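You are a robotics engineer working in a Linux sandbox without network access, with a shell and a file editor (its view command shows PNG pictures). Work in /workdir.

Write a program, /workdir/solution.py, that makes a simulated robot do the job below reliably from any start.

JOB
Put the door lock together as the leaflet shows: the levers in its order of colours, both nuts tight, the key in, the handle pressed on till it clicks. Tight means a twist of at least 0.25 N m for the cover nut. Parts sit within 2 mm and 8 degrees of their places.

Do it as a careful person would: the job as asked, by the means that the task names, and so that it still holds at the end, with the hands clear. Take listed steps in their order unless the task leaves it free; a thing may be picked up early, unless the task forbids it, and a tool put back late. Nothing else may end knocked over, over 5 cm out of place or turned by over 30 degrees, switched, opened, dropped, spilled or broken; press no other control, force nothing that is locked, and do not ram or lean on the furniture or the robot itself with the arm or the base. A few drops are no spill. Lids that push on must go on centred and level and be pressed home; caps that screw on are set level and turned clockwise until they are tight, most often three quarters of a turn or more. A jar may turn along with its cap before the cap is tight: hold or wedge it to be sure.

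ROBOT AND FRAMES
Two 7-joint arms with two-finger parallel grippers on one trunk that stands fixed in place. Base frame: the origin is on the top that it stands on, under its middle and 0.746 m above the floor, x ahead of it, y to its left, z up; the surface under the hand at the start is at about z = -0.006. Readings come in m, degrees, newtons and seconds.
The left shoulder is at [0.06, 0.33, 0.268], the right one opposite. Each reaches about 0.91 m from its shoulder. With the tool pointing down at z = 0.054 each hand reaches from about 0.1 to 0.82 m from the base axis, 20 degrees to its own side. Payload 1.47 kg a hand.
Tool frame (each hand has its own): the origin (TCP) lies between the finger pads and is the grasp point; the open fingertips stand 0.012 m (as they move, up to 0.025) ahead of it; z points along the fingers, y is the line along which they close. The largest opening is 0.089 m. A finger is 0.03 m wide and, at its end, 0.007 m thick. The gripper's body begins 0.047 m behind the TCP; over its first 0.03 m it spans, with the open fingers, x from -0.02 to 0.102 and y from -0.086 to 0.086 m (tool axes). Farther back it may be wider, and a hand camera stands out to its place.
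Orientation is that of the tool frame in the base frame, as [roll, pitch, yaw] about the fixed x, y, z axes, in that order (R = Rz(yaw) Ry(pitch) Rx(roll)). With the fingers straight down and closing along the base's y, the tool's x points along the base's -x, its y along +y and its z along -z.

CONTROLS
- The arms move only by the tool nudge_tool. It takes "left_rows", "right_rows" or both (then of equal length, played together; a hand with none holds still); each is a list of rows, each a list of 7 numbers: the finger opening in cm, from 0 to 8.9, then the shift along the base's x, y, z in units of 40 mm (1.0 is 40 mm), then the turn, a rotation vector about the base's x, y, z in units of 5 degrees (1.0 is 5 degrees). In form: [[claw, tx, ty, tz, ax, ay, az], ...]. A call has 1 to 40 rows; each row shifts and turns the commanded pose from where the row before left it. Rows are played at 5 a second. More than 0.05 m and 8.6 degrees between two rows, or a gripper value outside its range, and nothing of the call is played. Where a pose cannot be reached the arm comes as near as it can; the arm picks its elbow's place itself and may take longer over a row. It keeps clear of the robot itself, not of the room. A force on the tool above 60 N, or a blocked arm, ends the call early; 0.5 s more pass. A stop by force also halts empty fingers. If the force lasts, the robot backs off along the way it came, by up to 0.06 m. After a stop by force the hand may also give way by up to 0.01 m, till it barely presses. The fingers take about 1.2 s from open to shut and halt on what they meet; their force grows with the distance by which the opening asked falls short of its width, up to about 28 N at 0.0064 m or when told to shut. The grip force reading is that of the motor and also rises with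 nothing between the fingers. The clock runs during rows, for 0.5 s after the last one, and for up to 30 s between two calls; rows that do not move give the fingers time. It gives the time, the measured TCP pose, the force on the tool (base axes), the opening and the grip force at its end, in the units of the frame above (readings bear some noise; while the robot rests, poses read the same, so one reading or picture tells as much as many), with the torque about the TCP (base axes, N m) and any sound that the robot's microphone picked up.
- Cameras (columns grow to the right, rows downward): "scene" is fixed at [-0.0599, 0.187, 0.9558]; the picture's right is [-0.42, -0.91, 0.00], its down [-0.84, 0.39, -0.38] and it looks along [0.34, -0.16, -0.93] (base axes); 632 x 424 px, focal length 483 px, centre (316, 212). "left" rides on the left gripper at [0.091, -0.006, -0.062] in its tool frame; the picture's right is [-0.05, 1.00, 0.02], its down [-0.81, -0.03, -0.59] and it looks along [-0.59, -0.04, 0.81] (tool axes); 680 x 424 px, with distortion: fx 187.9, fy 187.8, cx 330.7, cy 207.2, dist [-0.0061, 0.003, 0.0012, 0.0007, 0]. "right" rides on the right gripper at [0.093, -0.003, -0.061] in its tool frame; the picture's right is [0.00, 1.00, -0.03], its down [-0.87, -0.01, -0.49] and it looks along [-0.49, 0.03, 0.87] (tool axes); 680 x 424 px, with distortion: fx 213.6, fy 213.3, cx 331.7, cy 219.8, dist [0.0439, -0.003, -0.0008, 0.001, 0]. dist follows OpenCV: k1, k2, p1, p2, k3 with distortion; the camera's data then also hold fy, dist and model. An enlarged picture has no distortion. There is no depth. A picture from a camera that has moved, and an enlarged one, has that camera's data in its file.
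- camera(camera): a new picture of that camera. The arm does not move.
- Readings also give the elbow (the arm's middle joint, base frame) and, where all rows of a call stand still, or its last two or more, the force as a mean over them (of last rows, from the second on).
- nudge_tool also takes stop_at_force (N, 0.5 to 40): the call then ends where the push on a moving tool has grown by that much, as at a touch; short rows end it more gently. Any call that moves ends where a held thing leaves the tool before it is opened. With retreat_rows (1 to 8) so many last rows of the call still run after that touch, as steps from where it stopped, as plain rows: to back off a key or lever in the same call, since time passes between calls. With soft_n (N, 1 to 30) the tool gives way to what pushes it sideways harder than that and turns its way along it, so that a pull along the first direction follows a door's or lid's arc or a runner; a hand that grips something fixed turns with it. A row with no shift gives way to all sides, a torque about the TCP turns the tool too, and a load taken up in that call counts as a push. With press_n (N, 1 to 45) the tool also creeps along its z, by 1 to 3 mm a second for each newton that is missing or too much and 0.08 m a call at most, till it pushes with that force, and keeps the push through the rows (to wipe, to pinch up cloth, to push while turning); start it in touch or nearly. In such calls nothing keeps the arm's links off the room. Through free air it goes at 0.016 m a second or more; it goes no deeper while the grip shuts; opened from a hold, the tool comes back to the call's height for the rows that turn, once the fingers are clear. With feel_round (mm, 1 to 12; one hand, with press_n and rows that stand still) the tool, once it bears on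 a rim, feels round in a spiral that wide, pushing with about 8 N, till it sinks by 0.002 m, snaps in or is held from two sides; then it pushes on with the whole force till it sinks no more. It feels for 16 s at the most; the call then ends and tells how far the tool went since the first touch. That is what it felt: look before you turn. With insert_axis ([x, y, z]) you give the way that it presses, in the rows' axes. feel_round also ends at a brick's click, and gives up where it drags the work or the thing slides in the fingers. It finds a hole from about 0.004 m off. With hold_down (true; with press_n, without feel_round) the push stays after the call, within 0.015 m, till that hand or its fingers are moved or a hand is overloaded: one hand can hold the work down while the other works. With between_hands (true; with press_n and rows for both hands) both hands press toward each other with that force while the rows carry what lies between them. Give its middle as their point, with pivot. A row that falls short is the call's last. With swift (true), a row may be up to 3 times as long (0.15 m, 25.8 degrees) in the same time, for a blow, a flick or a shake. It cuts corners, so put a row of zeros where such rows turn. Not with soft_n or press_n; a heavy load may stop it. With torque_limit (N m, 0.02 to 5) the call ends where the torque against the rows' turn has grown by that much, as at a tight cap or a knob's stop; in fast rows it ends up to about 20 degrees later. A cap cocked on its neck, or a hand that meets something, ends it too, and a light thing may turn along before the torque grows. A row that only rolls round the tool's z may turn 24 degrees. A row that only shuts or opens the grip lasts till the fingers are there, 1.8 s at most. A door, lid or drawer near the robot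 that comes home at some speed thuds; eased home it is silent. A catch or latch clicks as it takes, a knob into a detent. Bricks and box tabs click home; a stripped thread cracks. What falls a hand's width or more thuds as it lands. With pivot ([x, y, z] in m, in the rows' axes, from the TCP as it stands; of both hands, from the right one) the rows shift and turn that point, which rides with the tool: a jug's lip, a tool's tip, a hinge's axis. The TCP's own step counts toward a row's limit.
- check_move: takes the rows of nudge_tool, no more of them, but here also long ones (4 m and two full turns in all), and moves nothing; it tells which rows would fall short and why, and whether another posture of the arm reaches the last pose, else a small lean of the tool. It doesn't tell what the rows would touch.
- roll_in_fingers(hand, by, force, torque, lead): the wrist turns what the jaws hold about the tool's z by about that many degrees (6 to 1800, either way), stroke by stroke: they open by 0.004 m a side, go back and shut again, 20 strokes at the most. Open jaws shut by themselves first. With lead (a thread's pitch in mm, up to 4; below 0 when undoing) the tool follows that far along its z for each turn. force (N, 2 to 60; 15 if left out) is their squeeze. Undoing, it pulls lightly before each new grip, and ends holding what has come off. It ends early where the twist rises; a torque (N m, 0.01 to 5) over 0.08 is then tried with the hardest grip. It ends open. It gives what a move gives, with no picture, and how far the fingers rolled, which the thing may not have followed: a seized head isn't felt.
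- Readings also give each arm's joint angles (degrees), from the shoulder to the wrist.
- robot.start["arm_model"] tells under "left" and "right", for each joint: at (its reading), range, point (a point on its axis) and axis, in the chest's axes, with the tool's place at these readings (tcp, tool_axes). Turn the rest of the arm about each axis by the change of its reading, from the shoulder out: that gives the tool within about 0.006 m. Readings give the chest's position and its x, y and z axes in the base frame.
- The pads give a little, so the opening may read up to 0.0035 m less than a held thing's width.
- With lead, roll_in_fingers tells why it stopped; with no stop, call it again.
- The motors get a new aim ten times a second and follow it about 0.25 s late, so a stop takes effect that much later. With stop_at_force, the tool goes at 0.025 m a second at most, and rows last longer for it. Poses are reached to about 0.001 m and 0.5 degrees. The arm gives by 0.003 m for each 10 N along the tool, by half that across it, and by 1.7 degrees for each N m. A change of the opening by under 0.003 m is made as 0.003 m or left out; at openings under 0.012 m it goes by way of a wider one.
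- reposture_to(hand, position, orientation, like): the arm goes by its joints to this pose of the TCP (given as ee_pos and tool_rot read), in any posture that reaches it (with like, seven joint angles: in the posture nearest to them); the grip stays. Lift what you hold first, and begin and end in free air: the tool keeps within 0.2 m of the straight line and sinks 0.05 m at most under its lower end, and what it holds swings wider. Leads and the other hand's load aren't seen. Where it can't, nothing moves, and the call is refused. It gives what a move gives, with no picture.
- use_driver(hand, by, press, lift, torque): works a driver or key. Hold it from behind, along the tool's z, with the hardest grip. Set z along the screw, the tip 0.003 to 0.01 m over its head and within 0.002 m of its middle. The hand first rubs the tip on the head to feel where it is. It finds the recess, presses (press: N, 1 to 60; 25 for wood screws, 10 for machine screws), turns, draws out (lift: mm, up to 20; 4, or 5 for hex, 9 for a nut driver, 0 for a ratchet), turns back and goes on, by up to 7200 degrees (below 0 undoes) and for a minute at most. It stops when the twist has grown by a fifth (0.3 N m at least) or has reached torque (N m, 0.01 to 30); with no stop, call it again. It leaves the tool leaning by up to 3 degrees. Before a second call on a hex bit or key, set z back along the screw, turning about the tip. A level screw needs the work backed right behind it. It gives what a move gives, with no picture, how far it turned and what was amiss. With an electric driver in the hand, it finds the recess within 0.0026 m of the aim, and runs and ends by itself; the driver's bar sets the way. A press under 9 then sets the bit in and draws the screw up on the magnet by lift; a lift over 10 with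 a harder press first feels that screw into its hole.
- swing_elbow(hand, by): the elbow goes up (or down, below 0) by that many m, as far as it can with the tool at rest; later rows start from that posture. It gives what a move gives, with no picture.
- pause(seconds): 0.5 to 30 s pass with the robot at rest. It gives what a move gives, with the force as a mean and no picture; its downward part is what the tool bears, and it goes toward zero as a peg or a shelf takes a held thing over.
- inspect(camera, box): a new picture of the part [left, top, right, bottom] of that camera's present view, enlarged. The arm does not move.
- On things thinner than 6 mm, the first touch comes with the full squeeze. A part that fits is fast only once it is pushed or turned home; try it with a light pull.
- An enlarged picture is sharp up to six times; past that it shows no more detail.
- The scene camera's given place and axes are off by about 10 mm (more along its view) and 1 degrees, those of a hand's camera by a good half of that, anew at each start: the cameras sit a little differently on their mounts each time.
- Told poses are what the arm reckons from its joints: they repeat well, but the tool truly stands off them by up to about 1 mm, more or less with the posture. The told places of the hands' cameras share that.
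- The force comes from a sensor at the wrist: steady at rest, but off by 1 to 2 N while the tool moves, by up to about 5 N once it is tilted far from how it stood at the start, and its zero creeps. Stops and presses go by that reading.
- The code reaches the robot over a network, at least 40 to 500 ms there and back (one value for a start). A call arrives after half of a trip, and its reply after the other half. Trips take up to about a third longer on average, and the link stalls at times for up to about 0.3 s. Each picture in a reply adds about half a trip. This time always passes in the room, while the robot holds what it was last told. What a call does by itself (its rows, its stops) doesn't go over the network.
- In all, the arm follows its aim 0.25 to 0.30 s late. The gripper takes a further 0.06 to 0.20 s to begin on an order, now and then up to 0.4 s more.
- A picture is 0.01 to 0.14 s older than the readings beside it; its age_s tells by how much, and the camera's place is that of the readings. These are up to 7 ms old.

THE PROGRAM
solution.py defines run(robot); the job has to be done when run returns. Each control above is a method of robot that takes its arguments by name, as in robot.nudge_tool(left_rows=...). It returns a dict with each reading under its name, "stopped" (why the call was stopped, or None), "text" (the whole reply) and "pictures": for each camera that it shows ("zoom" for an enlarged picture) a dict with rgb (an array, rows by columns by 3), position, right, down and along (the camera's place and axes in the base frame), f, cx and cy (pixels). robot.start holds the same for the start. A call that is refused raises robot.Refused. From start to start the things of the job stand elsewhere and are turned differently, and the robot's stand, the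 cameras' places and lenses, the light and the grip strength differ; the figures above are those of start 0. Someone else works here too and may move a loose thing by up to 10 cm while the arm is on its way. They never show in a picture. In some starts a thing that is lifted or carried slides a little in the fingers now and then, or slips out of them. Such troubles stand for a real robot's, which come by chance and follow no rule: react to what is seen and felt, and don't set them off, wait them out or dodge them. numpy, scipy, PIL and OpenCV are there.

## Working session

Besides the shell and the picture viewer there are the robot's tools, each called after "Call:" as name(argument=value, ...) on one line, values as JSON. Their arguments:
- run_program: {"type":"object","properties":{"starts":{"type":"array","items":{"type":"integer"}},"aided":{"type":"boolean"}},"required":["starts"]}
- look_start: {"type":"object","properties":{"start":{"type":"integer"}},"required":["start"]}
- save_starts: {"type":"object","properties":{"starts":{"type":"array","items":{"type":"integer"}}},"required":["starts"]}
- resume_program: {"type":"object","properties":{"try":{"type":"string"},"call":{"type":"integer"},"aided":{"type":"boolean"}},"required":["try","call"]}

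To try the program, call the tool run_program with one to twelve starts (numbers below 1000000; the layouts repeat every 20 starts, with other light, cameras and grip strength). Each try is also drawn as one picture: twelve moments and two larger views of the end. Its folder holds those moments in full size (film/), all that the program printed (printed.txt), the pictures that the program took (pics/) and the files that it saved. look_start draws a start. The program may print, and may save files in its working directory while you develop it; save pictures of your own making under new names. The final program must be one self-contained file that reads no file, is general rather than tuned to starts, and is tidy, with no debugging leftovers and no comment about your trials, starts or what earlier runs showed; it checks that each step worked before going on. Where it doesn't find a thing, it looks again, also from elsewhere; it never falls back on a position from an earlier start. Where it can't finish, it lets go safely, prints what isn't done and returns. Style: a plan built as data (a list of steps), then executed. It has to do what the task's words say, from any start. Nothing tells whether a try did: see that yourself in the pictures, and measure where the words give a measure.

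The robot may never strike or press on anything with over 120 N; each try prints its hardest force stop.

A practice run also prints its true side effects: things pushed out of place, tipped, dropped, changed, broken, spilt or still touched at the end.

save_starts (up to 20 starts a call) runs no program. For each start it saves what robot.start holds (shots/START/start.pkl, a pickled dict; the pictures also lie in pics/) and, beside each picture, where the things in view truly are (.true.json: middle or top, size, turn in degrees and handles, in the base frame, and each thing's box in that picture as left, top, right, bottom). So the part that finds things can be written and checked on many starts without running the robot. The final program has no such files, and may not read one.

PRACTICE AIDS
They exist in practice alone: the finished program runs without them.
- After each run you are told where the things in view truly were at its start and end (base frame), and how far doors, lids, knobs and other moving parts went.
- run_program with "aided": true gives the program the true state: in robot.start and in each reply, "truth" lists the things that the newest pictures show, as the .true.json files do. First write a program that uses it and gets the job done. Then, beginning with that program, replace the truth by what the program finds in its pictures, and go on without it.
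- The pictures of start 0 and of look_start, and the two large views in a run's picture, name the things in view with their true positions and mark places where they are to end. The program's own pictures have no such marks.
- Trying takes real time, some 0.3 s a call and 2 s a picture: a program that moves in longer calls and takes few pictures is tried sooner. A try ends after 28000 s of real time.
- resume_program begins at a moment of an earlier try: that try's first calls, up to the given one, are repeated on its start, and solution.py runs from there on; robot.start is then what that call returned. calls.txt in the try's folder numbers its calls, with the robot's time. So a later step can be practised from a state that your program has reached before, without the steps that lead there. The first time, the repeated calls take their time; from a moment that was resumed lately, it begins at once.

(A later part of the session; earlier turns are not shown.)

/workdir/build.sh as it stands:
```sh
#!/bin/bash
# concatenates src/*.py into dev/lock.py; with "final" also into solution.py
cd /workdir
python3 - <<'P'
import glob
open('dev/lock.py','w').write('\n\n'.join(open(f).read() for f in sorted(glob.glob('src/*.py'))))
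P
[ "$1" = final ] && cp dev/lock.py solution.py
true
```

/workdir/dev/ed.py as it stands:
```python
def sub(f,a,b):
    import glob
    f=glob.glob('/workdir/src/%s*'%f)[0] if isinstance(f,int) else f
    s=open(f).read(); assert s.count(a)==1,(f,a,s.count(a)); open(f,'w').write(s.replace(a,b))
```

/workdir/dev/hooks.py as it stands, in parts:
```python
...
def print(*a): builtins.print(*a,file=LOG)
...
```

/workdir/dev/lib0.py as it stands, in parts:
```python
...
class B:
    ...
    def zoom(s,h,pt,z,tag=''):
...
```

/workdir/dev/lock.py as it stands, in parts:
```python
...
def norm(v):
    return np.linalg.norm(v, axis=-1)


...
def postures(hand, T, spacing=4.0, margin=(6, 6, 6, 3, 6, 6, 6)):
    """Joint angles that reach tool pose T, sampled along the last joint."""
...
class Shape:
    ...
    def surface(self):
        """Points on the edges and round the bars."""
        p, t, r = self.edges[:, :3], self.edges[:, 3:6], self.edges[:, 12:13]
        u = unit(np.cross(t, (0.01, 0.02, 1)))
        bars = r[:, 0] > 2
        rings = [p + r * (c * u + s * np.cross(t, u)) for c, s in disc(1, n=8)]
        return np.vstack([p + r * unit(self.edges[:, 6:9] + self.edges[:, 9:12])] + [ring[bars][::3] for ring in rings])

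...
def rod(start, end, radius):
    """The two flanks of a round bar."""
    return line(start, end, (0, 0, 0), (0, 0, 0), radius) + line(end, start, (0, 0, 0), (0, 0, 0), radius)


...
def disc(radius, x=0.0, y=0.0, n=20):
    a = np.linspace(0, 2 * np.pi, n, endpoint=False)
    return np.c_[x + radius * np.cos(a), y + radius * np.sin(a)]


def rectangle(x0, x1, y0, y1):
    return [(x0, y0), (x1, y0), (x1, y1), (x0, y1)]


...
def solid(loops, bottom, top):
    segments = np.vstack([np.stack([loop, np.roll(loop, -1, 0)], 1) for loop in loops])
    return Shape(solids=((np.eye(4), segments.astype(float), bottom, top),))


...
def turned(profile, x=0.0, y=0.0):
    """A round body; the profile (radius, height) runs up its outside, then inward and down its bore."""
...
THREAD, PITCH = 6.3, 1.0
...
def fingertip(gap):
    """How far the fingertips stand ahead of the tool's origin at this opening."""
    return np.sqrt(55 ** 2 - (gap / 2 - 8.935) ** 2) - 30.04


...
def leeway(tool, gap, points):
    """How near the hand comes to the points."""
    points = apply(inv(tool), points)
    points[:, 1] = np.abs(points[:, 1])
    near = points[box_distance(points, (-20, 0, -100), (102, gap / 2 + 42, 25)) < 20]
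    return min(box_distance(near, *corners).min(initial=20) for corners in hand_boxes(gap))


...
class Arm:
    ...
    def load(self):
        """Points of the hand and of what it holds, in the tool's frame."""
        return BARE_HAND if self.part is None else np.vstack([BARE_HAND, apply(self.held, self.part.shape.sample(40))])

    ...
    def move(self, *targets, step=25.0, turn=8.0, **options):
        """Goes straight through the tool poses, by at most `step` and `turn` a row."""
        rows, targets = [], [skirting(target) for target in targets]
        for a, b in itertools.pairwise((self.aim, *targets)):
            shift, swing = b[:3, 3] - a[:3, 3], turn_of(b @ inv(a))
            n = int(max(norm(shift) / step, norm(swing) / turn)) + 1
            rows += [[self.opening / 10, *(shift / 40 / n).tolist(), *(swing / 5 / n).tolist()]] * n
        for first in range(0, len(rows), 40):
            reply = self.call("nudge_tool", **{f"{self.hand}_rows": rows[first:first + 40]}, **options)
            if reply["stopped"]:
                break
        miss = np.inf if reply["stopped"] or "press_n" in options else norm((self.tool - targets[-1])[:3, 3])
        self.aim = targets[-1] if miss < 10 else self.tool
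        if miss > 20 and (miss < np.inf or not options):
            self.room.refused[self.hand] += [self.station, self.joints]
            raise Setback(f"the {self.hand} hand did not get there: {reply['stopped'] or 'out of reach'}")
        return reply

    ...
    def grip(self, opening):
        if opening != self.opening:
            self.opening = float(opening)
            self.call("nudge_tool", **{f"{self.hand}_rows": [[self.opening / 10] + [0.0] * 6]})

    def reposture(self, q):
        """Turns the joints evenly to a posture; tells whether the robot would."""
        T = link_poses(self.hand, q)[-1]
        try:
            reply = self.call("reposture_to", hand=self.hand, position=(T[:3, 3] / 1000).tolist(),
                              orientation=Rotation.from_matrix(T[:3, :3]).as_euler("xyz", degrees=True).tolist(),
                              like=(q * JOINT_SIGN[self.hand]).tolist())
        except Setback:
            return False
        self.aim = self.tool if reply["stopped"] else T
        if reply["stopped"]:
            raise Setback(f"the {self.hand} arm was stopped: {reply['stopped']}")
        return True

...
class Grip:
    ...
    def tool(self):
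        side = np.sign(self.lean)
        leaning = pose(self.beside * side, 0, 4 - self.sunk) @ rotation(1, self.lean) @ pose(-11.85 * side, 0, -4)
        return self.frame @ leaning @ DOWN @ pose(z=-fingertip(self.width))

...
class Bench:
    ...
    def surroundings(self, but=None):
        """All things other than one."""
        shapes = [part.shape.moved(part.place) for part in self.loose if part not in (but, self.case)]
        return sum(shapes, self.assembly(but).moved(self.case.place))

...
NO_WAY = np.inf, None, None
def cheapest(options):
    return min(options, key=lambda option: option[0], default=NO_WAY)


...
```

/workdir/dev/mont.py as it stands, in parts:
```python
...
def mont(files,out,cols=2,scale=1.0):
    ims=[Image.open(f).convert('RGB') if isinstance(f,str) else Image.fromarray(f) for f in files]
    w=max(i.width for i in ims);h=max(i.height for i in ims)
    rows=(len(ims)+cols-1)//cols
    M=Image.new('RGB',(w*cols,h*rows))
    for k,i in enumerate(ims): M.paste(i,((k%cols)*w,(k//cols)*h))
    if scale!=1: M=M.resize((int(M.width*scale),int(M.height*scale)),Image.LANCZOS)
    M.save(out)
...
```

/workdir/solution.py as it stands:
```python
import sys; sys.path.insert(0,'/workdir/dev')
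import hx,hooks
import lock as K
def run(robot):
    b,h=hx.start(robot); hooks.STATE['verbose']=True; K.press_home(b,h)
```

```bash
cd /workdir; awk 'length>120{print FILENAME":"FNR": "$0}' src/*.py; python3 - <<'E'
import ast,re,collections
s=open('dev/lock.py').read(); t=ast.parse(s)
names=collections.Counter(re.findall(r'[A-Za-z_]\w*',s))
for n in ast.walk(t):
    if isinstance(n,(ast.FunctionDef,ast.ClassDef)) and names[n.name]<2: print('unused',n.name)
    if isinstance(n,ast.Name) and isinstance(n.ctx,ast.Store) and names[n.id]<2: print('unused',n.id)
E
head -30 src/10_geometry.py
```

```text
src/35_drawings.py:111:     return turned([(6.7, 0), (6.7, 8.2), (11.35, 8.2), (11.35, 18.2), (11.2, 19), (3.78, 19), (3.15, 18.4), (3.15, 0.6)])
src/35_drawings.py:117:     shank = rod((0, 0, 2.6), (0, 0, 48), 2.86) + solid([disc(2.8)], 1.6, 48) + turned([(1.8, 0), (2.86, 1.6), (2.86, 1.7)])
src/35_drawings.py:157:     frames += [rectangle(-141, -70.5, 12.1, 288.2), rectangle(0, 141, 104.3, 288.2), rectangle(70.5, 211.4, 12.1, 288.2)]
src/55_arm.py:156:         """Goes through postures. A stretch that is refused is taken in short steps, close to a base by straight ones."""
src/60_parts.py:47:         corners = np.c_[rectangle(-11.85, 11.85, -self.width / 2, self.width / 2), np.full(4, fingertip(self.width) - 4)]
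src/70_steps.py:35:             cost += 10 * sum((low[:3, 1] @ tool[:3, 1]) ** 2 for tool in part.tried if norm((low - tool)[:3, 3]) < 30) ** 2
src/70_steps.py:44:     if cost < np.inf and grip.sunk and leeway(place @ grip.tool, grip.width + 5, bench.surroundings(part).surface()) < 1:
unused __add__
unused __post_init__
unused PITCH
"""Assembles the mortice lock as its leaflet shows.

The hand cameras find the parts and measure them against drawings of their edges. The plan is a list of
steps, each of which picks one part, seats it, and checks the result. Lengths are in mm, angles in degrees.
"""
import contextlib
import functools
import itertools
import re
from dataclasses import dataclass, field, replace

import cv2
import numpy as np
from scipy.spatial.transform import Rotation


# ---------------------------------------------------------------- geometry

def rotation(axis, angle):
    """4 x 4 turn (or a stack of them) about the x, y or z axis (0, 1, 2)."""
    a = np.radians(np.asarray(angle, float))
    T = np.tile(np.eye(4), a.shape + (1, 1))
    i, j = (axis + 1) % 3, (axis + 2) % 3
    T[..., i, i] = T[..., j, j] = np.cos(a)
    T[..., j, i] = np.sin(a)
    T[..., i, j] = -np.sin(a)
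    return T


def pose(x=0.0, y=0.0, z=0.0, yaw=0.0):
```

```bash
cd /workdir/dev; python3 - <<'E'
from ed import sub
sub(35,"THREAD, PITCH = 6.3, 1.0","THREAD = 6.3")
sub(35,"(11.2, 19), (3.78, 19), (3.15, 18.4), (3.15, 0.6)])","(11.2, 19),\n                   (3.78, 19), (3.15, 18.4), (3.15, 0.6)])")
sub(35,"shank = rod((0, 0, 2.6), (0, 0, 48), 2.86) + solid([disc(2.8)], 1.6, 48) + turned([(1.8, 0), (2.86, 1.6), (2.86, 1.7)])","shank = (rod((0, 0, 2.6), (0, 0, 48), 2.86) + solid([disc(2.8)], 1.6, 48)\n             + turned([(1.8, 0), (2.86, 1.6), (2.86, 1.7)]))")
sub(35,"rectangle(0, 141, 104.3, 288.2), rectangle(70.5","rectangle(0, 141, 104.3, 288.2),\n               rectangle(70.5")
sub(55,"Goes through postures. A stretch that is refused is taken in short steps, close to a base by straight ones.","Goes through postures. A refused stretch is taken in short steps, close to a base by straight ones.")
sub(60,'''        corners = np.c_[rectangle(-11.85, 11.85, -self.width / 2, self.width / 2), np.full(4, fingertip(self.width) - 4)]
''','''        corners = [(*xy, fingertip(self.width) - 4) for xy in rectangle(-11.85, 11.85, -self.width / 2, self.width / 2)]
''')
sub(70,'''            cost += 10 * sum((low[:3, 1] @ tool[:3, 1]) ** 2 for tool in part.tried if norm((low - tool)[:3, 3]) < 30) ** 2
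''','''            likeness = sum((low[:3, 1] @ tool[:3, 1]) ** 2 for tool in part.tried if norm((low - tool)[:3, 3]) < 30)
''')
sub(70,"            options.append((cost, T, q))\n    return cheapest(options)","            options.append((cost + 10 * likeness ** 2, T, q))\n    return cheapest(options)")
sub(70,'''    if cost < np.inf and grip.sunk and leeway(place @ grip.tool, grip.width + 5, bench.surroundings(part).surface()) < 1:
        return NO_WAY
''','''    if cost < np.inf and grip.sunk:
        if leeway(place @ grip.tool, grip.width + 5, bench.surroundings(part).surface()) < 1:
            return NO_WAY
''')
E
cd ..; ./build.sh final; grep -n "def apply" -A4 solution.py; python3 -c "import solution"
```

```text
59:def apply(T, points):
60-    return np.asarray(points, float) @ T[:3, :3].T + T[:3, 3]
61-
62-
63-def wrap(angle, period=360.0):
```

Call:
run_program(starts=[127])

```text
start 127: the program ran to its end; ended at 1617 s after 994 calls; force stops 0; side effects: none; picture: runs/055_start127/film.png
truly, at the start (base frame, m): lock case middle [0.252, -0.338, 0.019], turned -88.0 degrees; red lock lever middle [0.145, -0.125, 0.017], turned 74.0 degrees; yellow lock lever middle [0.263, -0.157, 0.017], turned -86.0 degrees; green lock lever middle [0.205, -0.143, 0.017], turned 60.0 degrees; blue lock lever middle [0.312, -0.173, 0.017], turned -115.0 degrees; latch bolt middle [0.36, -0.276, 0.009], turned -97.0 degrees; dead bolt middle [0.424, -0.307, 0.009], turned -86.0 degrees; brass follower middle [0.109, -0.043, 0.012], turned -113.0 degrees; nylon spacer middle [0.316, -0.027, 0.002], turned -61.0 degrees; handle rose middle [0.336, 0.016, 0.003], turned -94.0 degrees; lock cover middle [0.195, -0.572, 0.022], turned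 30.0 degrees; square spindle middle [0.405, -0.46, 0.031], turned 68.0 degrees; door key middle [0.397, -0.513, 0.04], turned -98.0 degrees; coil spring middle [0.388, -0.575, 0.026], turned 82.0 degrees; cover nut middle [0.47, 0.006, 0.009], turned 117.0 degrees; cover nut middle [0.413, -0.054, 0.009], turned 84.0 degrees
truly, at the end (base frame, m): lock case middle [0.252, -0.342, 0.019], turned -87.0 degrees; red lock lever middle [0.242, -0.356, 0.008], turned -87.0 degrees; yellow lock lever middle [0.242, -0.356, 0.01], turned -87.0 degrees; green lock lever middle [0.242, -0.356, 0.013], turned -87.0 degrees; blue lock lever middle [0.241, -0.356, 0.016], turned -88.0 degrees; latch bolt middle [0.284, -0.353, 0.012], turned -87.0 degrees; dead bolt middle [0.242, -0.376, 0.012], turned -86.0 degrees; nylon spacer middle [0.24, -0.334, 0.02], turned -29.0 degrees; handle rose middle [0.257, -0.292, 0.031], turned -97.0 degrees; lock cover middle [0.253, -0.343, 0.031], turned -87.0 degrees; square spindle middle [0.256, -0.292, 0.03], turned -176.0 degrees; door key middle [0.219, -0.362, 0.039], turned -87.0 degrees; coil spring middle [0.28, -0.383, 0.014], turned -87.0 degrees; cover nut middle [0.274, -0.324, 0.037], turned -95.0 degrees; cover nut middle [0.218, -0.399, 0.037], turned 18.0 degrees; door handle middle [0.333, -0.294, 0.009], turned -92.0 degrees
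Setback: the latch bolt is not where it should be.
Setback: the fourth lever is not in the fingers.
Setback: the handle is not where it should be.
Setback: the spindle is not where it should be.
Setback: the spindle is not where it should be.
Setback: the spindle is not where it should be.
Setback: the spindle is not where it should be.
Setback: the spindle is not where it should be.
Setback: the spindle is not where it should be.
Setback: the spindle is not where it should be.
Setback: the spindle is not where it should be.
Setback: the spindle is not where it should be.
Setback: the spindle is not where it should be.
Setback: the spindle is not where it should be.
Setback: the spindle is not where it should be.
Setback: the spindle is not where it should be.
Stopped: 14 attempts to put the handle on failed. Not done: put the handle on, press the handle home, bring the hands clear.
```

```bash
cd /workdir; ls runs/055_start127; ls runs/055_start127/pics | wc -l; ls runs/055_start127/pics | tail -5; grep -n "" runs/055_start127/calls.txt | tail -130 | awk '{printf "%s %s %s; ", $1,$2,$4}' | sed 's/[0-9]*://g; s/nudge_tool/n/g; s/inspect/i/g; s/reposture_to/R/g'; cat dev/mont.py
```

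```text
calls.txt
film
film.png
pics
printed.txt
solution.py
602
996_zoom.png
997_zoom.json
997_zoom.png
999_zoom.json
999_zoom.png
864 1411.2 n; 865 1411.4 i; 866 1414.1 R; 867 1414.3 i; 868 1414.5 i; 869 1414.9 i; 870 1416.1 n; 871 1416.2 i; 872 1416.5 i; 873 1416.9 i; 874 1418.0 n; 875 1419.2 pause; 876 1427.2 n; 877 1428.5 n; 878 1430.6 n; 879 1430.7 i; 880 1431.0 i; 881 1433.0 R; 882 1434.8 R; 883 1437.5 R; 884 1437.7 i; 885 1441.4 R; 886 1443.7 n; 887 1443.8 i; 888 1444.0 i; 889 1444.3 i; 890 1444.5 i; 891 1448.5 R; 892 1448.7 i; 893 1448.9 i; 894 1449.1 i; 895 1449.3 i; 896 1480.7 R; 897 1480.9 i; 898 1483.2 R; 899 1483.4 i; 900 1484.8 R; 901 1485.0 i; 902 1503.9 R; 903 1504.1 i; 904 1505.9 n; 905 1509.6 n; 906 1509.7 i; 907 1511.1 pause; 908 1512.4 n; 909 1514.5 n; 910 1515.7 n; 911 1517.6 n; 912 1518.9 pause; 913 1520.6 n; 914 1520.8 i; 915 1526.5 R; 916 1528.7 R; 917 1530.0 R; 918 1533.3 R; 919 1534.6 n; 920 1535.9 n; 921 1536.0 i; 922 1539.5 R; 923 1540.4 n; 924 1540.6 i; 925 1543.1 n; 926 1543.3 i; 927 1544.8 n; 928 1545.1 i; 929 1547.1 n; 930 1548.6 n; 931 1549.8 n; 932 1552.1 n; 933 1555.8 R; 934 1558.9 R; 935 1559.0 i; 936 1560.5 i; 937 1560.9 i; 938 1563.5 R; 939 1563.7 i; 940 1565.1 i; 941 1565.5 i; 942 1566.5 R; 943 1566.6 i; 944 1568.2 i; 945 1568.6 i; 946 1569.6 R; 947 1569.7 i; 948 1571.3 i; 949 1571.6 i; 950 1572.7 R; 951 1572.8 i; 952 1574.3 i; 953 1574.7 i; 954 1575.7 R; 955 1575.9 i; 956 1577.4 i; 957 1577.7 i; 958 1578.8 R; 959 1579.0 i; 960 1580.5 i; 961 1580.8 i; 962 1581.9 R; 963 1582.0 i; 964 1583.5 i; 965 1583.9 i; 966 1584.9 R; 967 1585.1 i; 968 1586.6 i; 969 1586.9 i; 970 1587.9 R; 971 1588.1 i; 972 1589.6 i; 973 1590.0 i; 974 1591.0 R; 975 1591.3 i; 976 1592.9 i; 977 1593.2 i; 978 1594.2 R; 979 1594.4 i; 980 1595.9 i; 981 1596.2 i; 982 1597.3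 R; 983 1597.4 i; 984 1599.0 i; 985 1599.3 i; 986 1601.0 R; 987 1605.5 n; 988 1608.8 n; 989 1610.1 n; 990 1612.0 n; 991 1613.5 R; 992 1614.7 R; 993 1617.3 R; import sys,numpy as np
from PIL import Image
def mont(files,out,cols=2,scale=1.0):
    ims=[Image.open(f).convert('RGB') if isinstance(f,str) else Image.fromarray(f) for f in files]
    w=max(i.width for i in ims);h=max(i.height for i in ims)
    rows=(len(ims)+cols-1)//cols
    M=Image.new('RGB',(w*cols,h*rows))
    for k,i in enumerate(ims): M.paste(i,((k%cols)*w,(k//cols)*h))
    if scale!=1: M=M.resize((int(M.width*scale),int(M.height*scale)),Image.LANCZOS)
    M.save(out)
if __name__=='__main__':
    mont(sys.argv[4:],sys.argv[1],int(sys.argv[2]),float(sys.argv[3]))
```

```bash
cd /workdir/runs/055_start127/pics; ls | grep png | sort -n | awk -F_ '$1>845 && $1<965{printf "%s ",$1}'; cat 997_zoom.json | head -c 600
```

```text
847 848 851 852 861 863 864 865 867 868 869 875 876 878 879 883 884 893 895 896 897 899 900 901 907 908 912 915 923 925 926 927 929 930 932 938 939 943 946 947 948 949 951 952 953 954 956 958 960 963 {"position": [0.2562, -0.2963, 0.268], "right": [-0.9998, 0.0007, 0.0199], "down": [-0.0056, 0.9494, -0.3139], "along": [-0.0191, -0.3141, -0.9493], "f": 1152.2, "cx": 413.8, "cy": -189.7, "age_s": 0.033}
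```

```bash
cd /workdir/dev; cat > pv.py <<'E'
import sys,glob,cv2,numpy as np
from mont import mont
ims=[]
for n in sys.argv[4:]:
    f=glob.glob('/workdir/runs/%s*/pics/%03d_*.png'%(sys.argv[1],int(n)))[0]
    im=np.uint8(255*(cv2.imread(f)[...,::-1]/255)**.7).copy(); cv2.putText(im,n,(4,24),0,.9,(0,255,255),2); ims.append(im)
mont(ims,'a.png',int(sys.argv[2]),float(sys.argv[3]))
E
ls ../runs/055_start127/pics | grep png | sort -n | awk -F_ '$1>962 && $1<985{printf "%s ",$1}'; python3 pv.py 055 4 .55 893 895 896 897 899 900 901 907 908 912 995 997
```

```text
963 966 974 981 984 
```

View /workdir/dev/a.png

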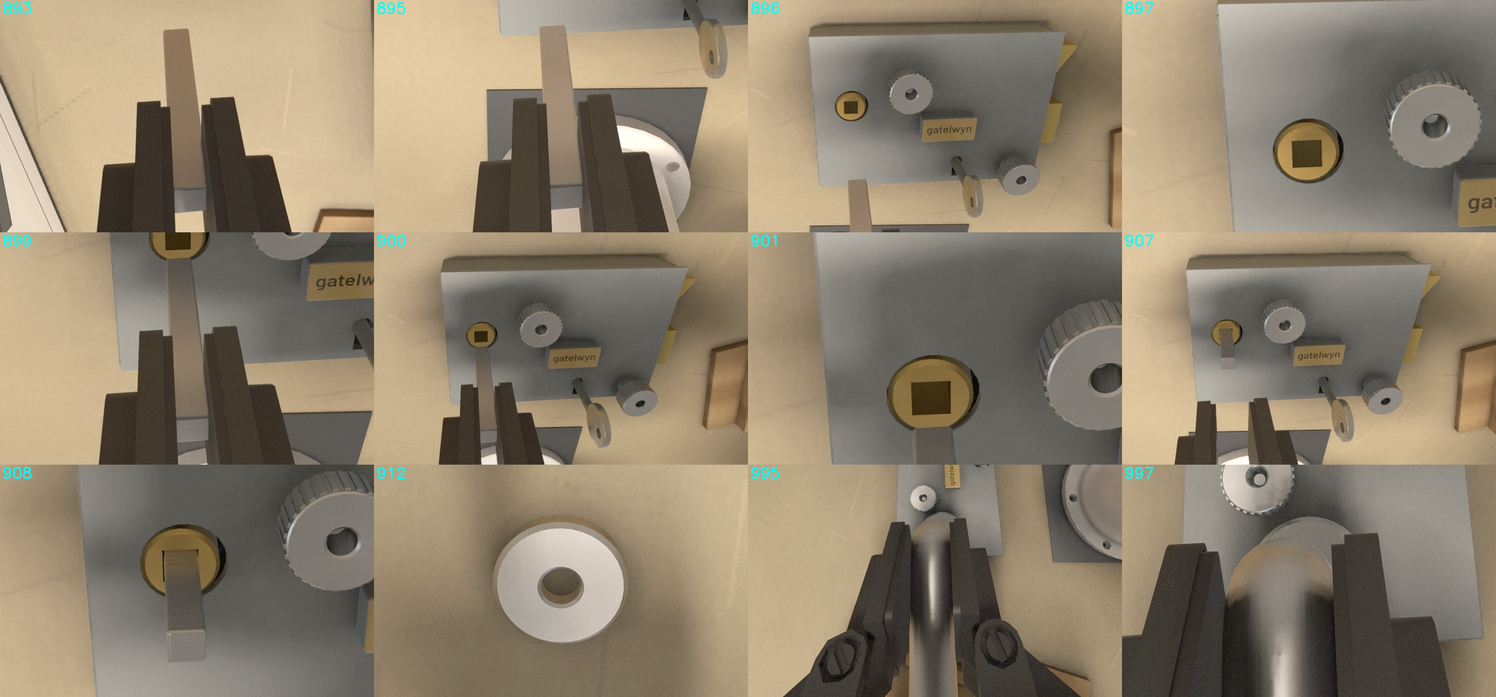

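```bash
cd /workdir/dev; python3 pv.py 055 4 .55 938 939 943 946 948 956 958 960 963 966 974 981 984 986 988 994; sed -n 1,60p ../src/50_room.py
```

```text
# ---------------------------------------------------------------- room for the arms

CLUTTER, RACKS = 85.0, 18.0
HOVER = 100.0
BODY_MARGIN, FLANGE_MARGIN, BASE_ROOM = 18.0, 130.0, 92.0
UNSEEN_LEAFLET = pose(430, 0, 0, -90) @ LEAFLET_SLOPE, (-900, 0, -300), (900, 330, 0)
HOME = {"left": np.array([5.0, -20, 0, 70, 0, 130, 0]), "right": np.array([-40.0, -35, 20, 80, 0, 135, 0])}
PARKED = {hand: arm_spheres(other, HOME[other])[:2] for hand, other in (HANDS, HANDS[::-1])}


def sphere_gap(centres, radii, others, other_radii, axis=(-1, -2)):
    """The least gap between two sets of spheres; with axis -1, for each of the first set."""
    squares = ((centres ** 2).sum(-1)[..., None] + (others ** 2).sum(-1)[..., None, :]
               - 2 * centres @ np.swapaxes(others, -1, -2))
    return (np.sqrt(np.maximum(squares, 0)) - radii[:, None] - other_radii).min(axis)


def from_base(points):
    """The level way to each point from the axis of the nearer arm's base."""
    return points[..., :2] - np.where(points[..., 1:2] > 0, SHOULDER["left"][:2], SHOULDER["right"][:2])


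def trespass(tips):
    """How far fingertips are inside the bulging zone that the robot keeps free round a base."""
    return np.interp(tips[..., 2], (0, 10, 20, 40, 110), (77, 81, 89, 94, 108)) - norm(from_base(tips))


def skirting(tool):
    """A tool pose, shifted out of that zone."""
    tips = apply(tool, (0, 0, 24))
    return pose(*unit(from_base(tips)) * max(trespass(tips) + 1, 0)) @ tool


def joint_path(*stations):
    return np.vstack([np.linspace(a, b, int(np.abs(b - a).max() / 5) + 3) for a, b in itertools.pairwise(stations)])


@dataclass
class Room:
    """What the arms keep clear of. Walls are taken to stand just beyond what has been seen of the table."""
    table: float = -5.0
    right: float = -440.0
    back: float = 660.0
    blocks: dict = field(default_factory=lambda: {"leaflet": UNSEEN_LEAFLET})
    refused: dict = field(default_factory=lambda: {hand: [] for hand in HANDS})

    def distance(self, points):
        pole = norm(points[..., :2] - (-40, 0)) - np.where(points[..., 2] < 110, 65, 45)
        gaps = [points[..., 1] - self.right, self.back - points[..., 0], pole]
        return np.min(gaps + [box_distance(apply(inv(T), points), *ends) for T, *ends in self.blocks.values()], axis=0)

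    def clearance(self, hand, q, load=None):
        """How near an arm comes to the room or the robot. A load, as points on the tool, also clears the clutter."""
        centres, radii, links = arm_spheres(hand, q)
        arm, near, far = (links > 0) & (links < 8), links < 2, links > 4
        over_table = centres[..., 2] - self.table - np.where(links < 7, CLUTTER, RACKS)
        to_robot = np.minimum(sphere_gap(centres[..., far, :], radii[far], centres[..., near, :], radii[near]),
                              sphere_gap(centres, radii, *PARKED[hand]))
        gaps = [(self.distance(centres) - radii)[..., arm].min(-1),
                3 * (norm(from_base(centres[..., -2, :])) - FLANGE_MARGIN), -40 * trespass(centres[..., -1, :]),Traceback (most recent call last):
  File "/workdir/dev/pv.py", line 5, in <module>
    f=glob.glob('/workdir/runs/%s*/pics/%03d_*.png'%(sys.argv[1],int(n)))[0]
      ~~~~~~~~~~~~~~~~~~~~~~~~~~~~~~~~~~~~~~~~~~~~~~~~~~~~~~~~~~~~~~~~~~~^^^
IndexError: list index out of range
```

View /workdir/dev/a.png

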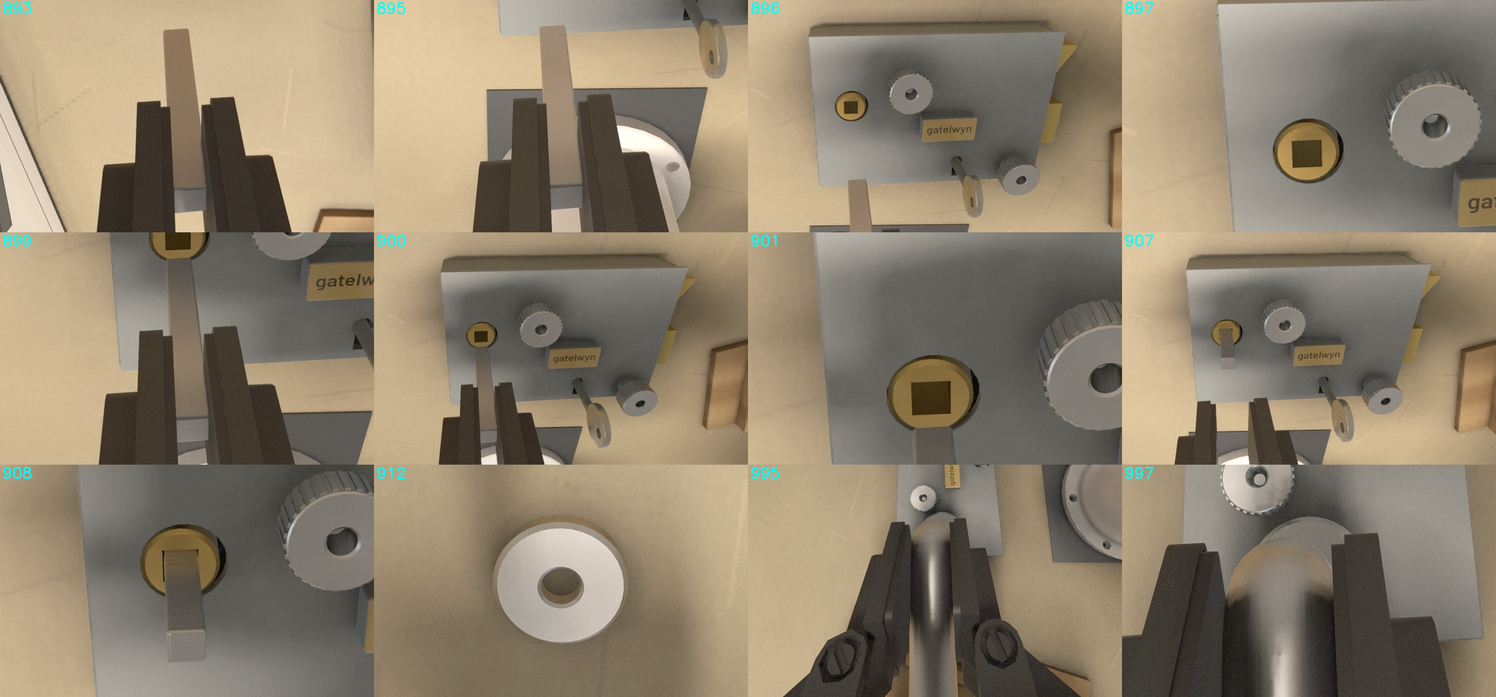

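```bash
cd /workdir/dev; ls ../runs/055_start127/pics | grep png | sort -n | awk -F_ '$1>980{printf "%s ",$1}' | cut -c1-100; python3 pv.py 055 4 .55 939 943 946 948 956 958 960 963 966 974 981 984
```

```text
981 984 986 988 995 996 997 999 1000 1001 1003 1004 1005 1007 1008 1009 1011 1012 1013 1015 1016 101
```

View /workdir/dev/a.png

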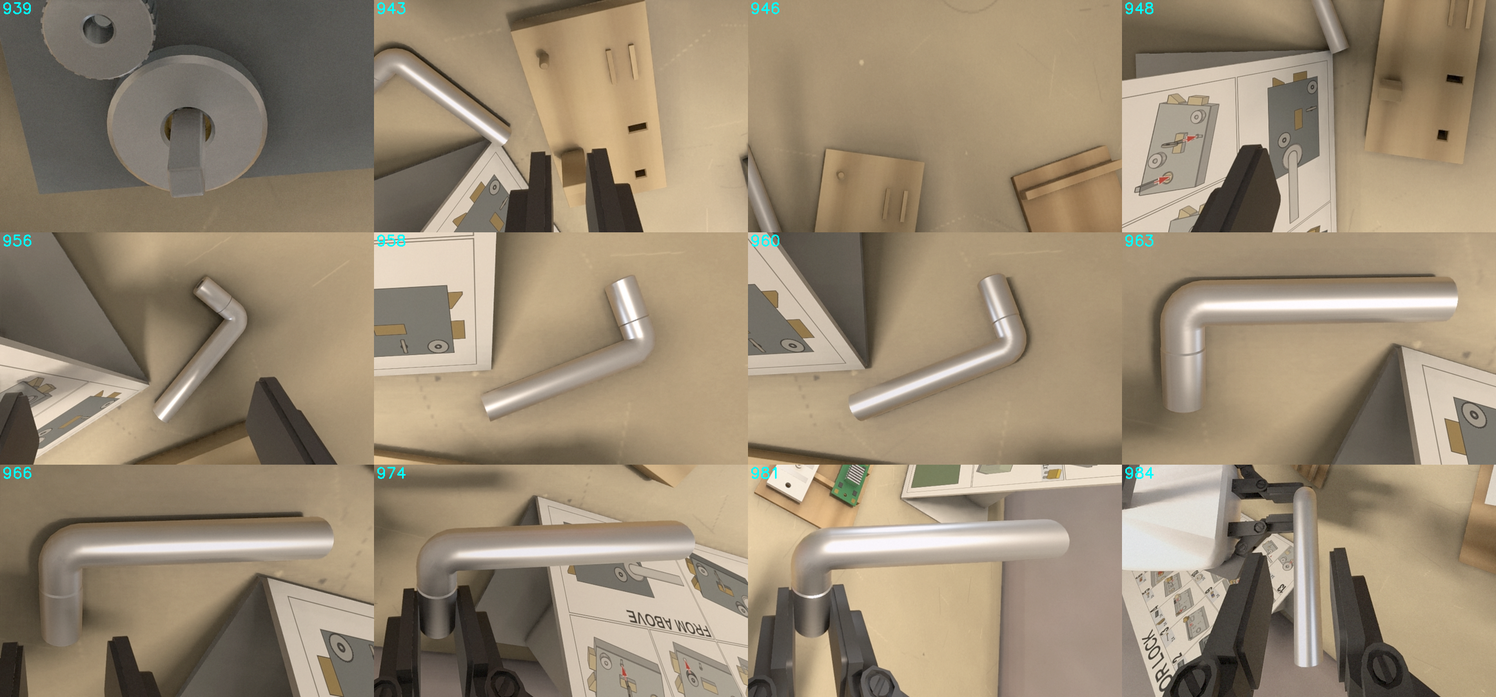

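```bash
cd /workdir/dev; cat > pw.py <<'E'
# pictures of a run that show a point
import sys,glob,json,numpy as np
p=np.array([float(a) for a in sys.argv[2:5]])/1000;L=[]
for f in glob.glob('/workdir/runs/%s*/pics/*zoom.json'%sys.argv[1]):
    c=json.load(open(f));d=p-c['position'];z=d@c['along'];u=d@c['right']/z*c['f']+c['cx'];v=d@c['down']/z*c['f']+c['cy']
    if z>0 and 0<u<680 and 0<v<424:L.append(int(f.split('/')[-1].split('_')[0]))
print(*sorted(L))
E
python3 pw.py 055 440 -510 60
```

```text
65 66 67 160 165 847 851 878 883 943 948 949 951 954 984 986 988
```

```bash
cd /workdir/dev; python3 pv.py 055 3 .75 66 67 160 165 847 851 878 883 943
```

```text
(no output)
```

View /workdir/dev/a.png

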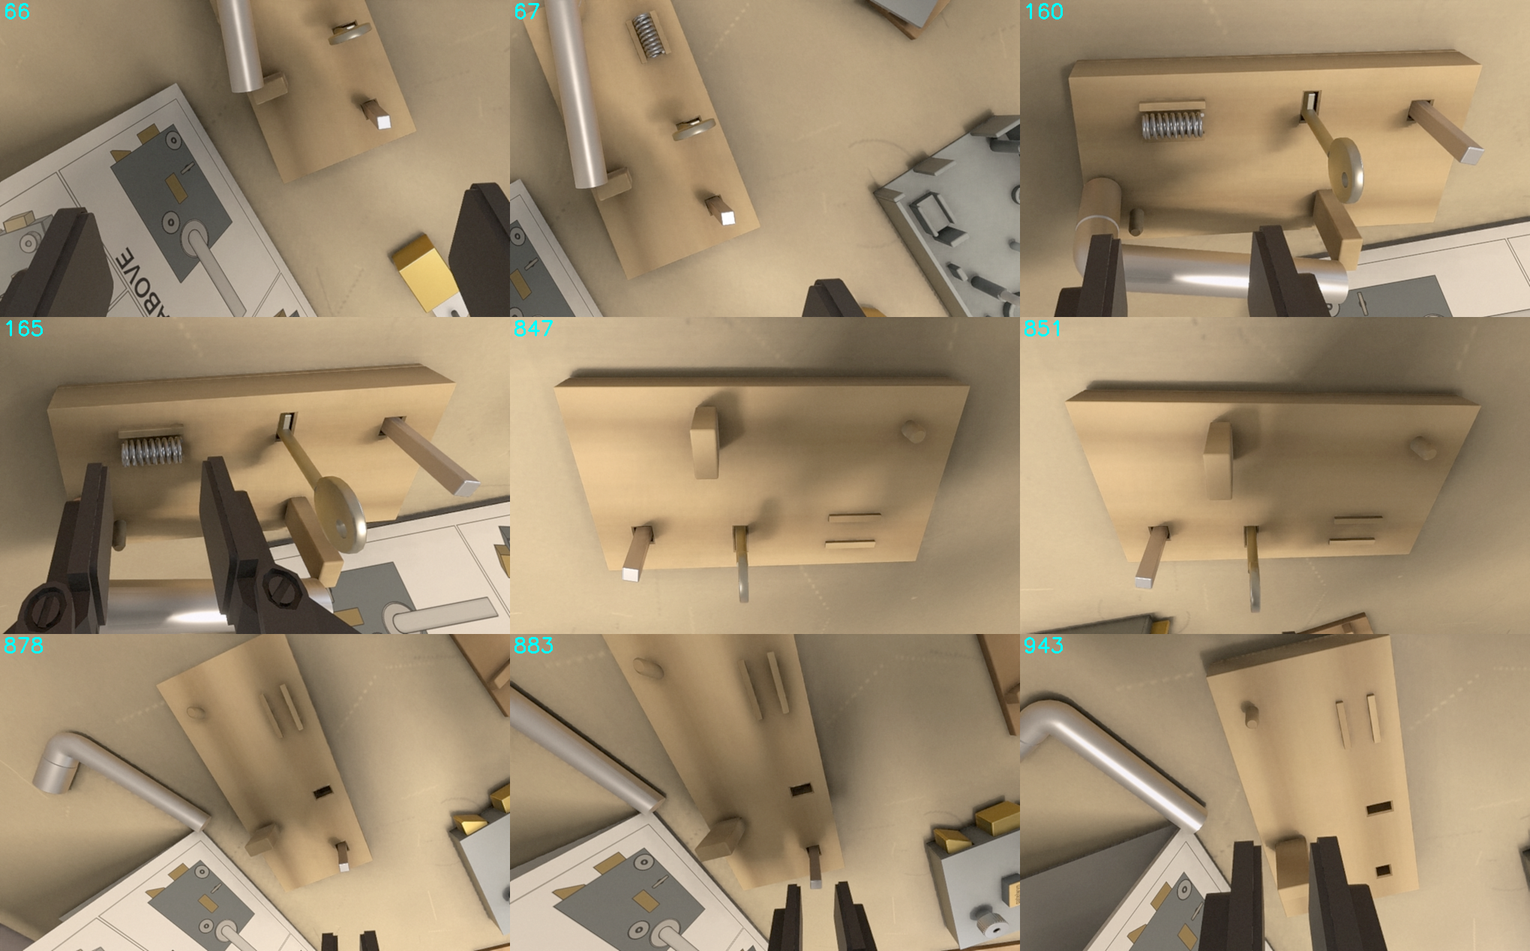

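```bash
cd /workdir; for r in 046_start107 050_start107; do echo $r; awk '/== set_in spring/{f=1} f&&n++<22' runs/$r/log.txt | cut -c1-170; grep -c . runs/$r/log.txt; grep "heard\|SEEK" runs/$r/log.txt | cut -c1-160; done; grep -n "def draw_fingers" -A22 src/35_drawings.py; grep -n "def leeway" -A14 src/*.py
```

```text
046_start107
== set_in spring call 119 cpu 55
   choose right [ 0.  0. -3.  0.  0. 90.] lean 0 at [ 389. -576.   27.   -0.    0.   82.]
   #120 t233 l repos [ 416.5 -118.3  327.5] g22.7 F [ 0.5 -0.2 -0.3] [-44.  19. -12.  77.   9.  83.   7.] cl124  
   #121 t235 l repos [ 237.4 -199.8  289.1] g22.7 F [ 0.2 -0.3 -0.1] [-56.  16. -22.  89.  14.  76.   8.] cl20  
   #122 t238 l repos [297.4 351.7 593.9] g22.7 F [ 0.4 -0.3 -0.2] [  5. -20.   1.  70.  -0. 130.   0.] cl124  
   #123 t242 r repos [ 389.3 -576.1  127.4] g34.1 F [ 0.1  0.2 -0.4] [-28.  -2.  -8. 138.  -0.  45. 152.] cl124  
      fit28 v54 stand: 0.72 seen 460 [ 0.32 -1.09 -0.07 -0.01  0.01 -0.03] 0.1s 
      fit29 v55 spring: 0.67 seen 339 [-0.15  0.2  -0.    0.    0.03 -1.66] 1.8s 
   #126 t246 r nudge [ 389.5 -575.9  127.8] g34.1 F [ 0.2  0.1 -0.4]  
   #127 t249 r nudge [ 387.9 -575.3   71.3] g34.1 F [ 0.4  0.3 -0.6] {'stop_at_force': 6} 
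      fit30 v56 stand: 0.68 seen 367 [-0.27  0.06 -0.47  0.   -0.01 -0.1 ] 0.1s 
      fit31 v57 spring: 0.70 seen 330 [ 0.03 -0.5  -0.    0.   -0.01  0.38] 1.8s 
   #130 t254 r pause [ 388.  -575.3   71.2] g34.1 F [ 0.3  0.2 -0.5] {'seconds': 0.6} 
   #131 t256 r nudge [ 388.2 -575.5   59.2] g34.1 F [ 0.2  0.3 -0.3] {'stop_at_force': 5} 
   #132 t257 r nudge [ 388.4 -575.2   48.2] g34.1 F [ 0.2  0.4 -0.2] {'stop_at_force': 5} 
   #133 t259 r nudge [ 388.7 -575.    48.6] g27.2 F [0.4 1.2 0.1]  heard: thud
   #134 t261 r nudge [ 388.2 -575.3   93.4] g27.2 F [ 0.2  0.  -0.7]  
   #135 t263 r pause [ 388.2 -575.4   93.2] g27.2 F [ 0.2  0.  -0.6] {'seconds': 0.6} 
   #136 t264 r nudge [ 388.7 -575.3  127.6] g27.2 F [ 0.3  0.3 -0.4]  
      fit32 v58 spring: 0.68 seen 318 [-0.98  0.59 -0.09  0.05 -0.    0.22] 1.7s 
      held [ 0.6   0.    0.17 -0.   -0.05  0.22] to seat [-202.07  -96.46   90.66    0.08   -0.21  -12.41]
   #138 t270 r repos [ 281.5 -378.2  127.5] g27.2 F [ 0.3  0.2 -0.2] [ 53. -88. -60. 165. -61.  96.  37.] cl95  
980
   #133 t259 r nudge [ 388.7 -575.    48.6] g27.2 F [0.4 1.2 0.1]  heard: thud
050_start107
== set_in spring call 119 cpu 72
   choose right [ 0.  0. -3.  0.  0. 90.] lean 0 at [ 389. -574.   27.   -0.    0.   81.]
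   #120 t241 l repos [ 415.4 -117.8  329.7] g23.1 F [ 0.3  0.  -0.1] [-45.  20. -12.  75.  10.  86.   6.] cl124  
   #121 t243 l repos [296.4 350.5 594.1] g23.1 F [ 0.  -0.1  0.2] [  4. -20.   0.  70.  -0. 130.  -0.] cl124  
   #122 t247 r repos [ 388.2 -575.   132.4] g35.2 F [ 0.3  0.3 -0.2] [-39.  -3.   2. 138.   0.  46. 152.] cl124  
      fit28 v54 stand: 0.72 seen 460 [ 0.11 -0.88  0.4   0.   -0.    0.01] 0.1s 
      fit29 v55 spring: 0.66 seen 333 [-1.7   0.18  0.    0.    0.04 -1.3 ] 2.2s 
   #125 t251 r nudge [ 388.5 -575.   132.9] g35.2 F [ 0.3  0.3 -0.2]  
   #126 t255 r nudge [ 387.6 -575.5   71.3] g35.2 F [ 0.1  0.4 -0.2] {'stop_at_force': 6} 
      fit30 v56 stand: 0.68 seen 361 [ 0.15 -0.   -0.01  0.01 -0.   -0.02] 0.1s 
      fit31 v57 spring: 0.70 seen 330 [ 0.11 -0.19 -0.    0.01 -0.01  0.55] 2.3s 
   #129 t260 r pause [ 387.7 -575.4   71.5] g35.2 F [ 0.1  0.4 -0.4] {'seconds': 0.6} 
   #130 t262 r nudge [ 387.4 -575.8   59.4] g35.2 F [ 0.3  0.5 -0.4] {'stop_at_force': 5} 
   #131 t264 r nudge [ 387.7 -575.6   48.6] g35.2 F [ 0.2  0.3 -0.3] {'stop_at_force': 5} 
   #132 t265 r nudge [ 387.7 -575.6   48.8] g27.2 F [0.2 0.3 0.1]  
   #133 t268 r nudge [ 387.2 -575.7   93.6] g27.2 F [ 0.3  0.4 -0.3]  
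   #134 t269 r pause [ 387.2 -575.7   93.3] g27.2 F [ 0.3  0.4 -0.3] {'seconds': 0.6} 
   #135 t271 r nudge [ 387.3 -575.7  127.2] g27.2 F [ 0.1  0.3 -0.6]  
      fit32 v58 spring: 0.68 seen 319 [-0.97 -0.2  -0.2   0.1  -0.1   0.  ] 2.3s 
      held [-0.2 -0.   0.  -0.1 -0.1  0. ] to seat [-200.74  -98.27   89.56    0.28   -0.14  -12.17]
   #137 t277 r repos [ 280.  -380.   132.5] g27.2 F [ 0.2  0.3 -0.4] [ 52. -88. -59. 165. -60.  96.  36.] cl99  
      fit33 v59 spring: 0.71 seen 322 [-0.91 -0.2  -0.14  0.11 -0.05  0.07] 2.3s 
163
20:def draw_fingers(gap):
21-    finger = (prism(rounded(1.4, 38.8, -14.6, 14.6, 2.85), 0, 2.05)
22-              + prism(rounded(0, 40, -15.85, 15.85, 4), 2.05, 7, skip=range(4, 11))
23-              + solid([rectangle(17, 50, -11, 11)], 7, 12.7) + solid([rectangle(37, 80, -19, 19)], 2, 24))
24-    finger = finger.moved(pose(0, gap / 2, fingertip(gap), 90) @ rotation(1, 90))
25-    return finger + finger.moved(pose(yaw=180))
26-
27-
28-def hand_boxes(gap):
29-    """Low and high corners of the boxes that enclose the hand's half on the side of positive y."""
30-    tip, y = fingertip(gap), gap / 2
31-    wedge = [[(-16, y, tip - 50), (16, y + 7.7 + 0.45 * up, tip - up)] for up in range(0, 36, 3)]
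32-    return np.array(wedge + [[(-20, y, tip - 50), (20, y + 24, tip - 34)], [(-20, 0, -80), (20, y + 42, tip - 50)],
33-                             [(-20, 0, -100), (102, 45, -47)]])
34-
35-
36-def leeway(tool, gap, points):
37-    """How near the hand comes to the points."""
38-    points = apply(inv(tool), points)
39-    points[:, 1] = np.abs(points[:, 1])
40-    near = points[box_distance(points, (-20, 0, -100), (102, gap / 2 + 42, 25)) < 20]
41-    return min(box_distance(near, *corners).min(initial=20) for corners in hand_boxes(gap))
42-
src/35_drawings.py:36:def leeway(tool, gap, points):
src/35_drawings.py-37-    """How near the hand comes to the points."""
src/35_drawings.py-38-    points = apply(inv(tool), points)
src/35_drawings.py-39-    points[:, 1] = np.abs(points[:, 1])
src/35_drawings.py-40-    near = points[box_distance(points, (-20, 0, -100), (102, gap / 2 + 42, 25)) < 20]
src/35_drawings.py-41-    return min(box_distance(near, *corners).min(initial=20) for corners in hand_boxes(gap))
src/35_drawings.py-42-
src/35_drawings.py-43-
src/35_drawings.py-44-def draw_case():
src/35_drawings.py-45-    walls = [(-72.5, -50.3), (69.94, -50.3), (69.94, -47.6), (-69.8, -47.6), (-69.8, 47.6), (69.94, 47.6),
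src/35_drawings.py-46-             (69.94, 50.3), (-72.5, 50.3)]
src/35_drawings.py-47-    shape = box(-72.5, 72.5, -50.3, 50.3, 0, FLOOR) + prism(walls, FLOOR, RIM, skip=(1, 5))
src/35_drawings.py-48-    for *outline, top in ((69.94, 72.5, -50.3, -26.98, RIM), (69.94, 72.5, 3.61, 19.53, RIM),
src/35_drawings.py-49-                          (69.94, 72.5, 42.46, 50.3, RIM), (-5.43, 3.92, 31.2, 35.0, 12.12),
src/35_drawings.py-50-                          (-5.43, 3.92, 42.37, 46.3, 12.12), (22.95, 27.04, 19.54, 32.58, 20.62),
```

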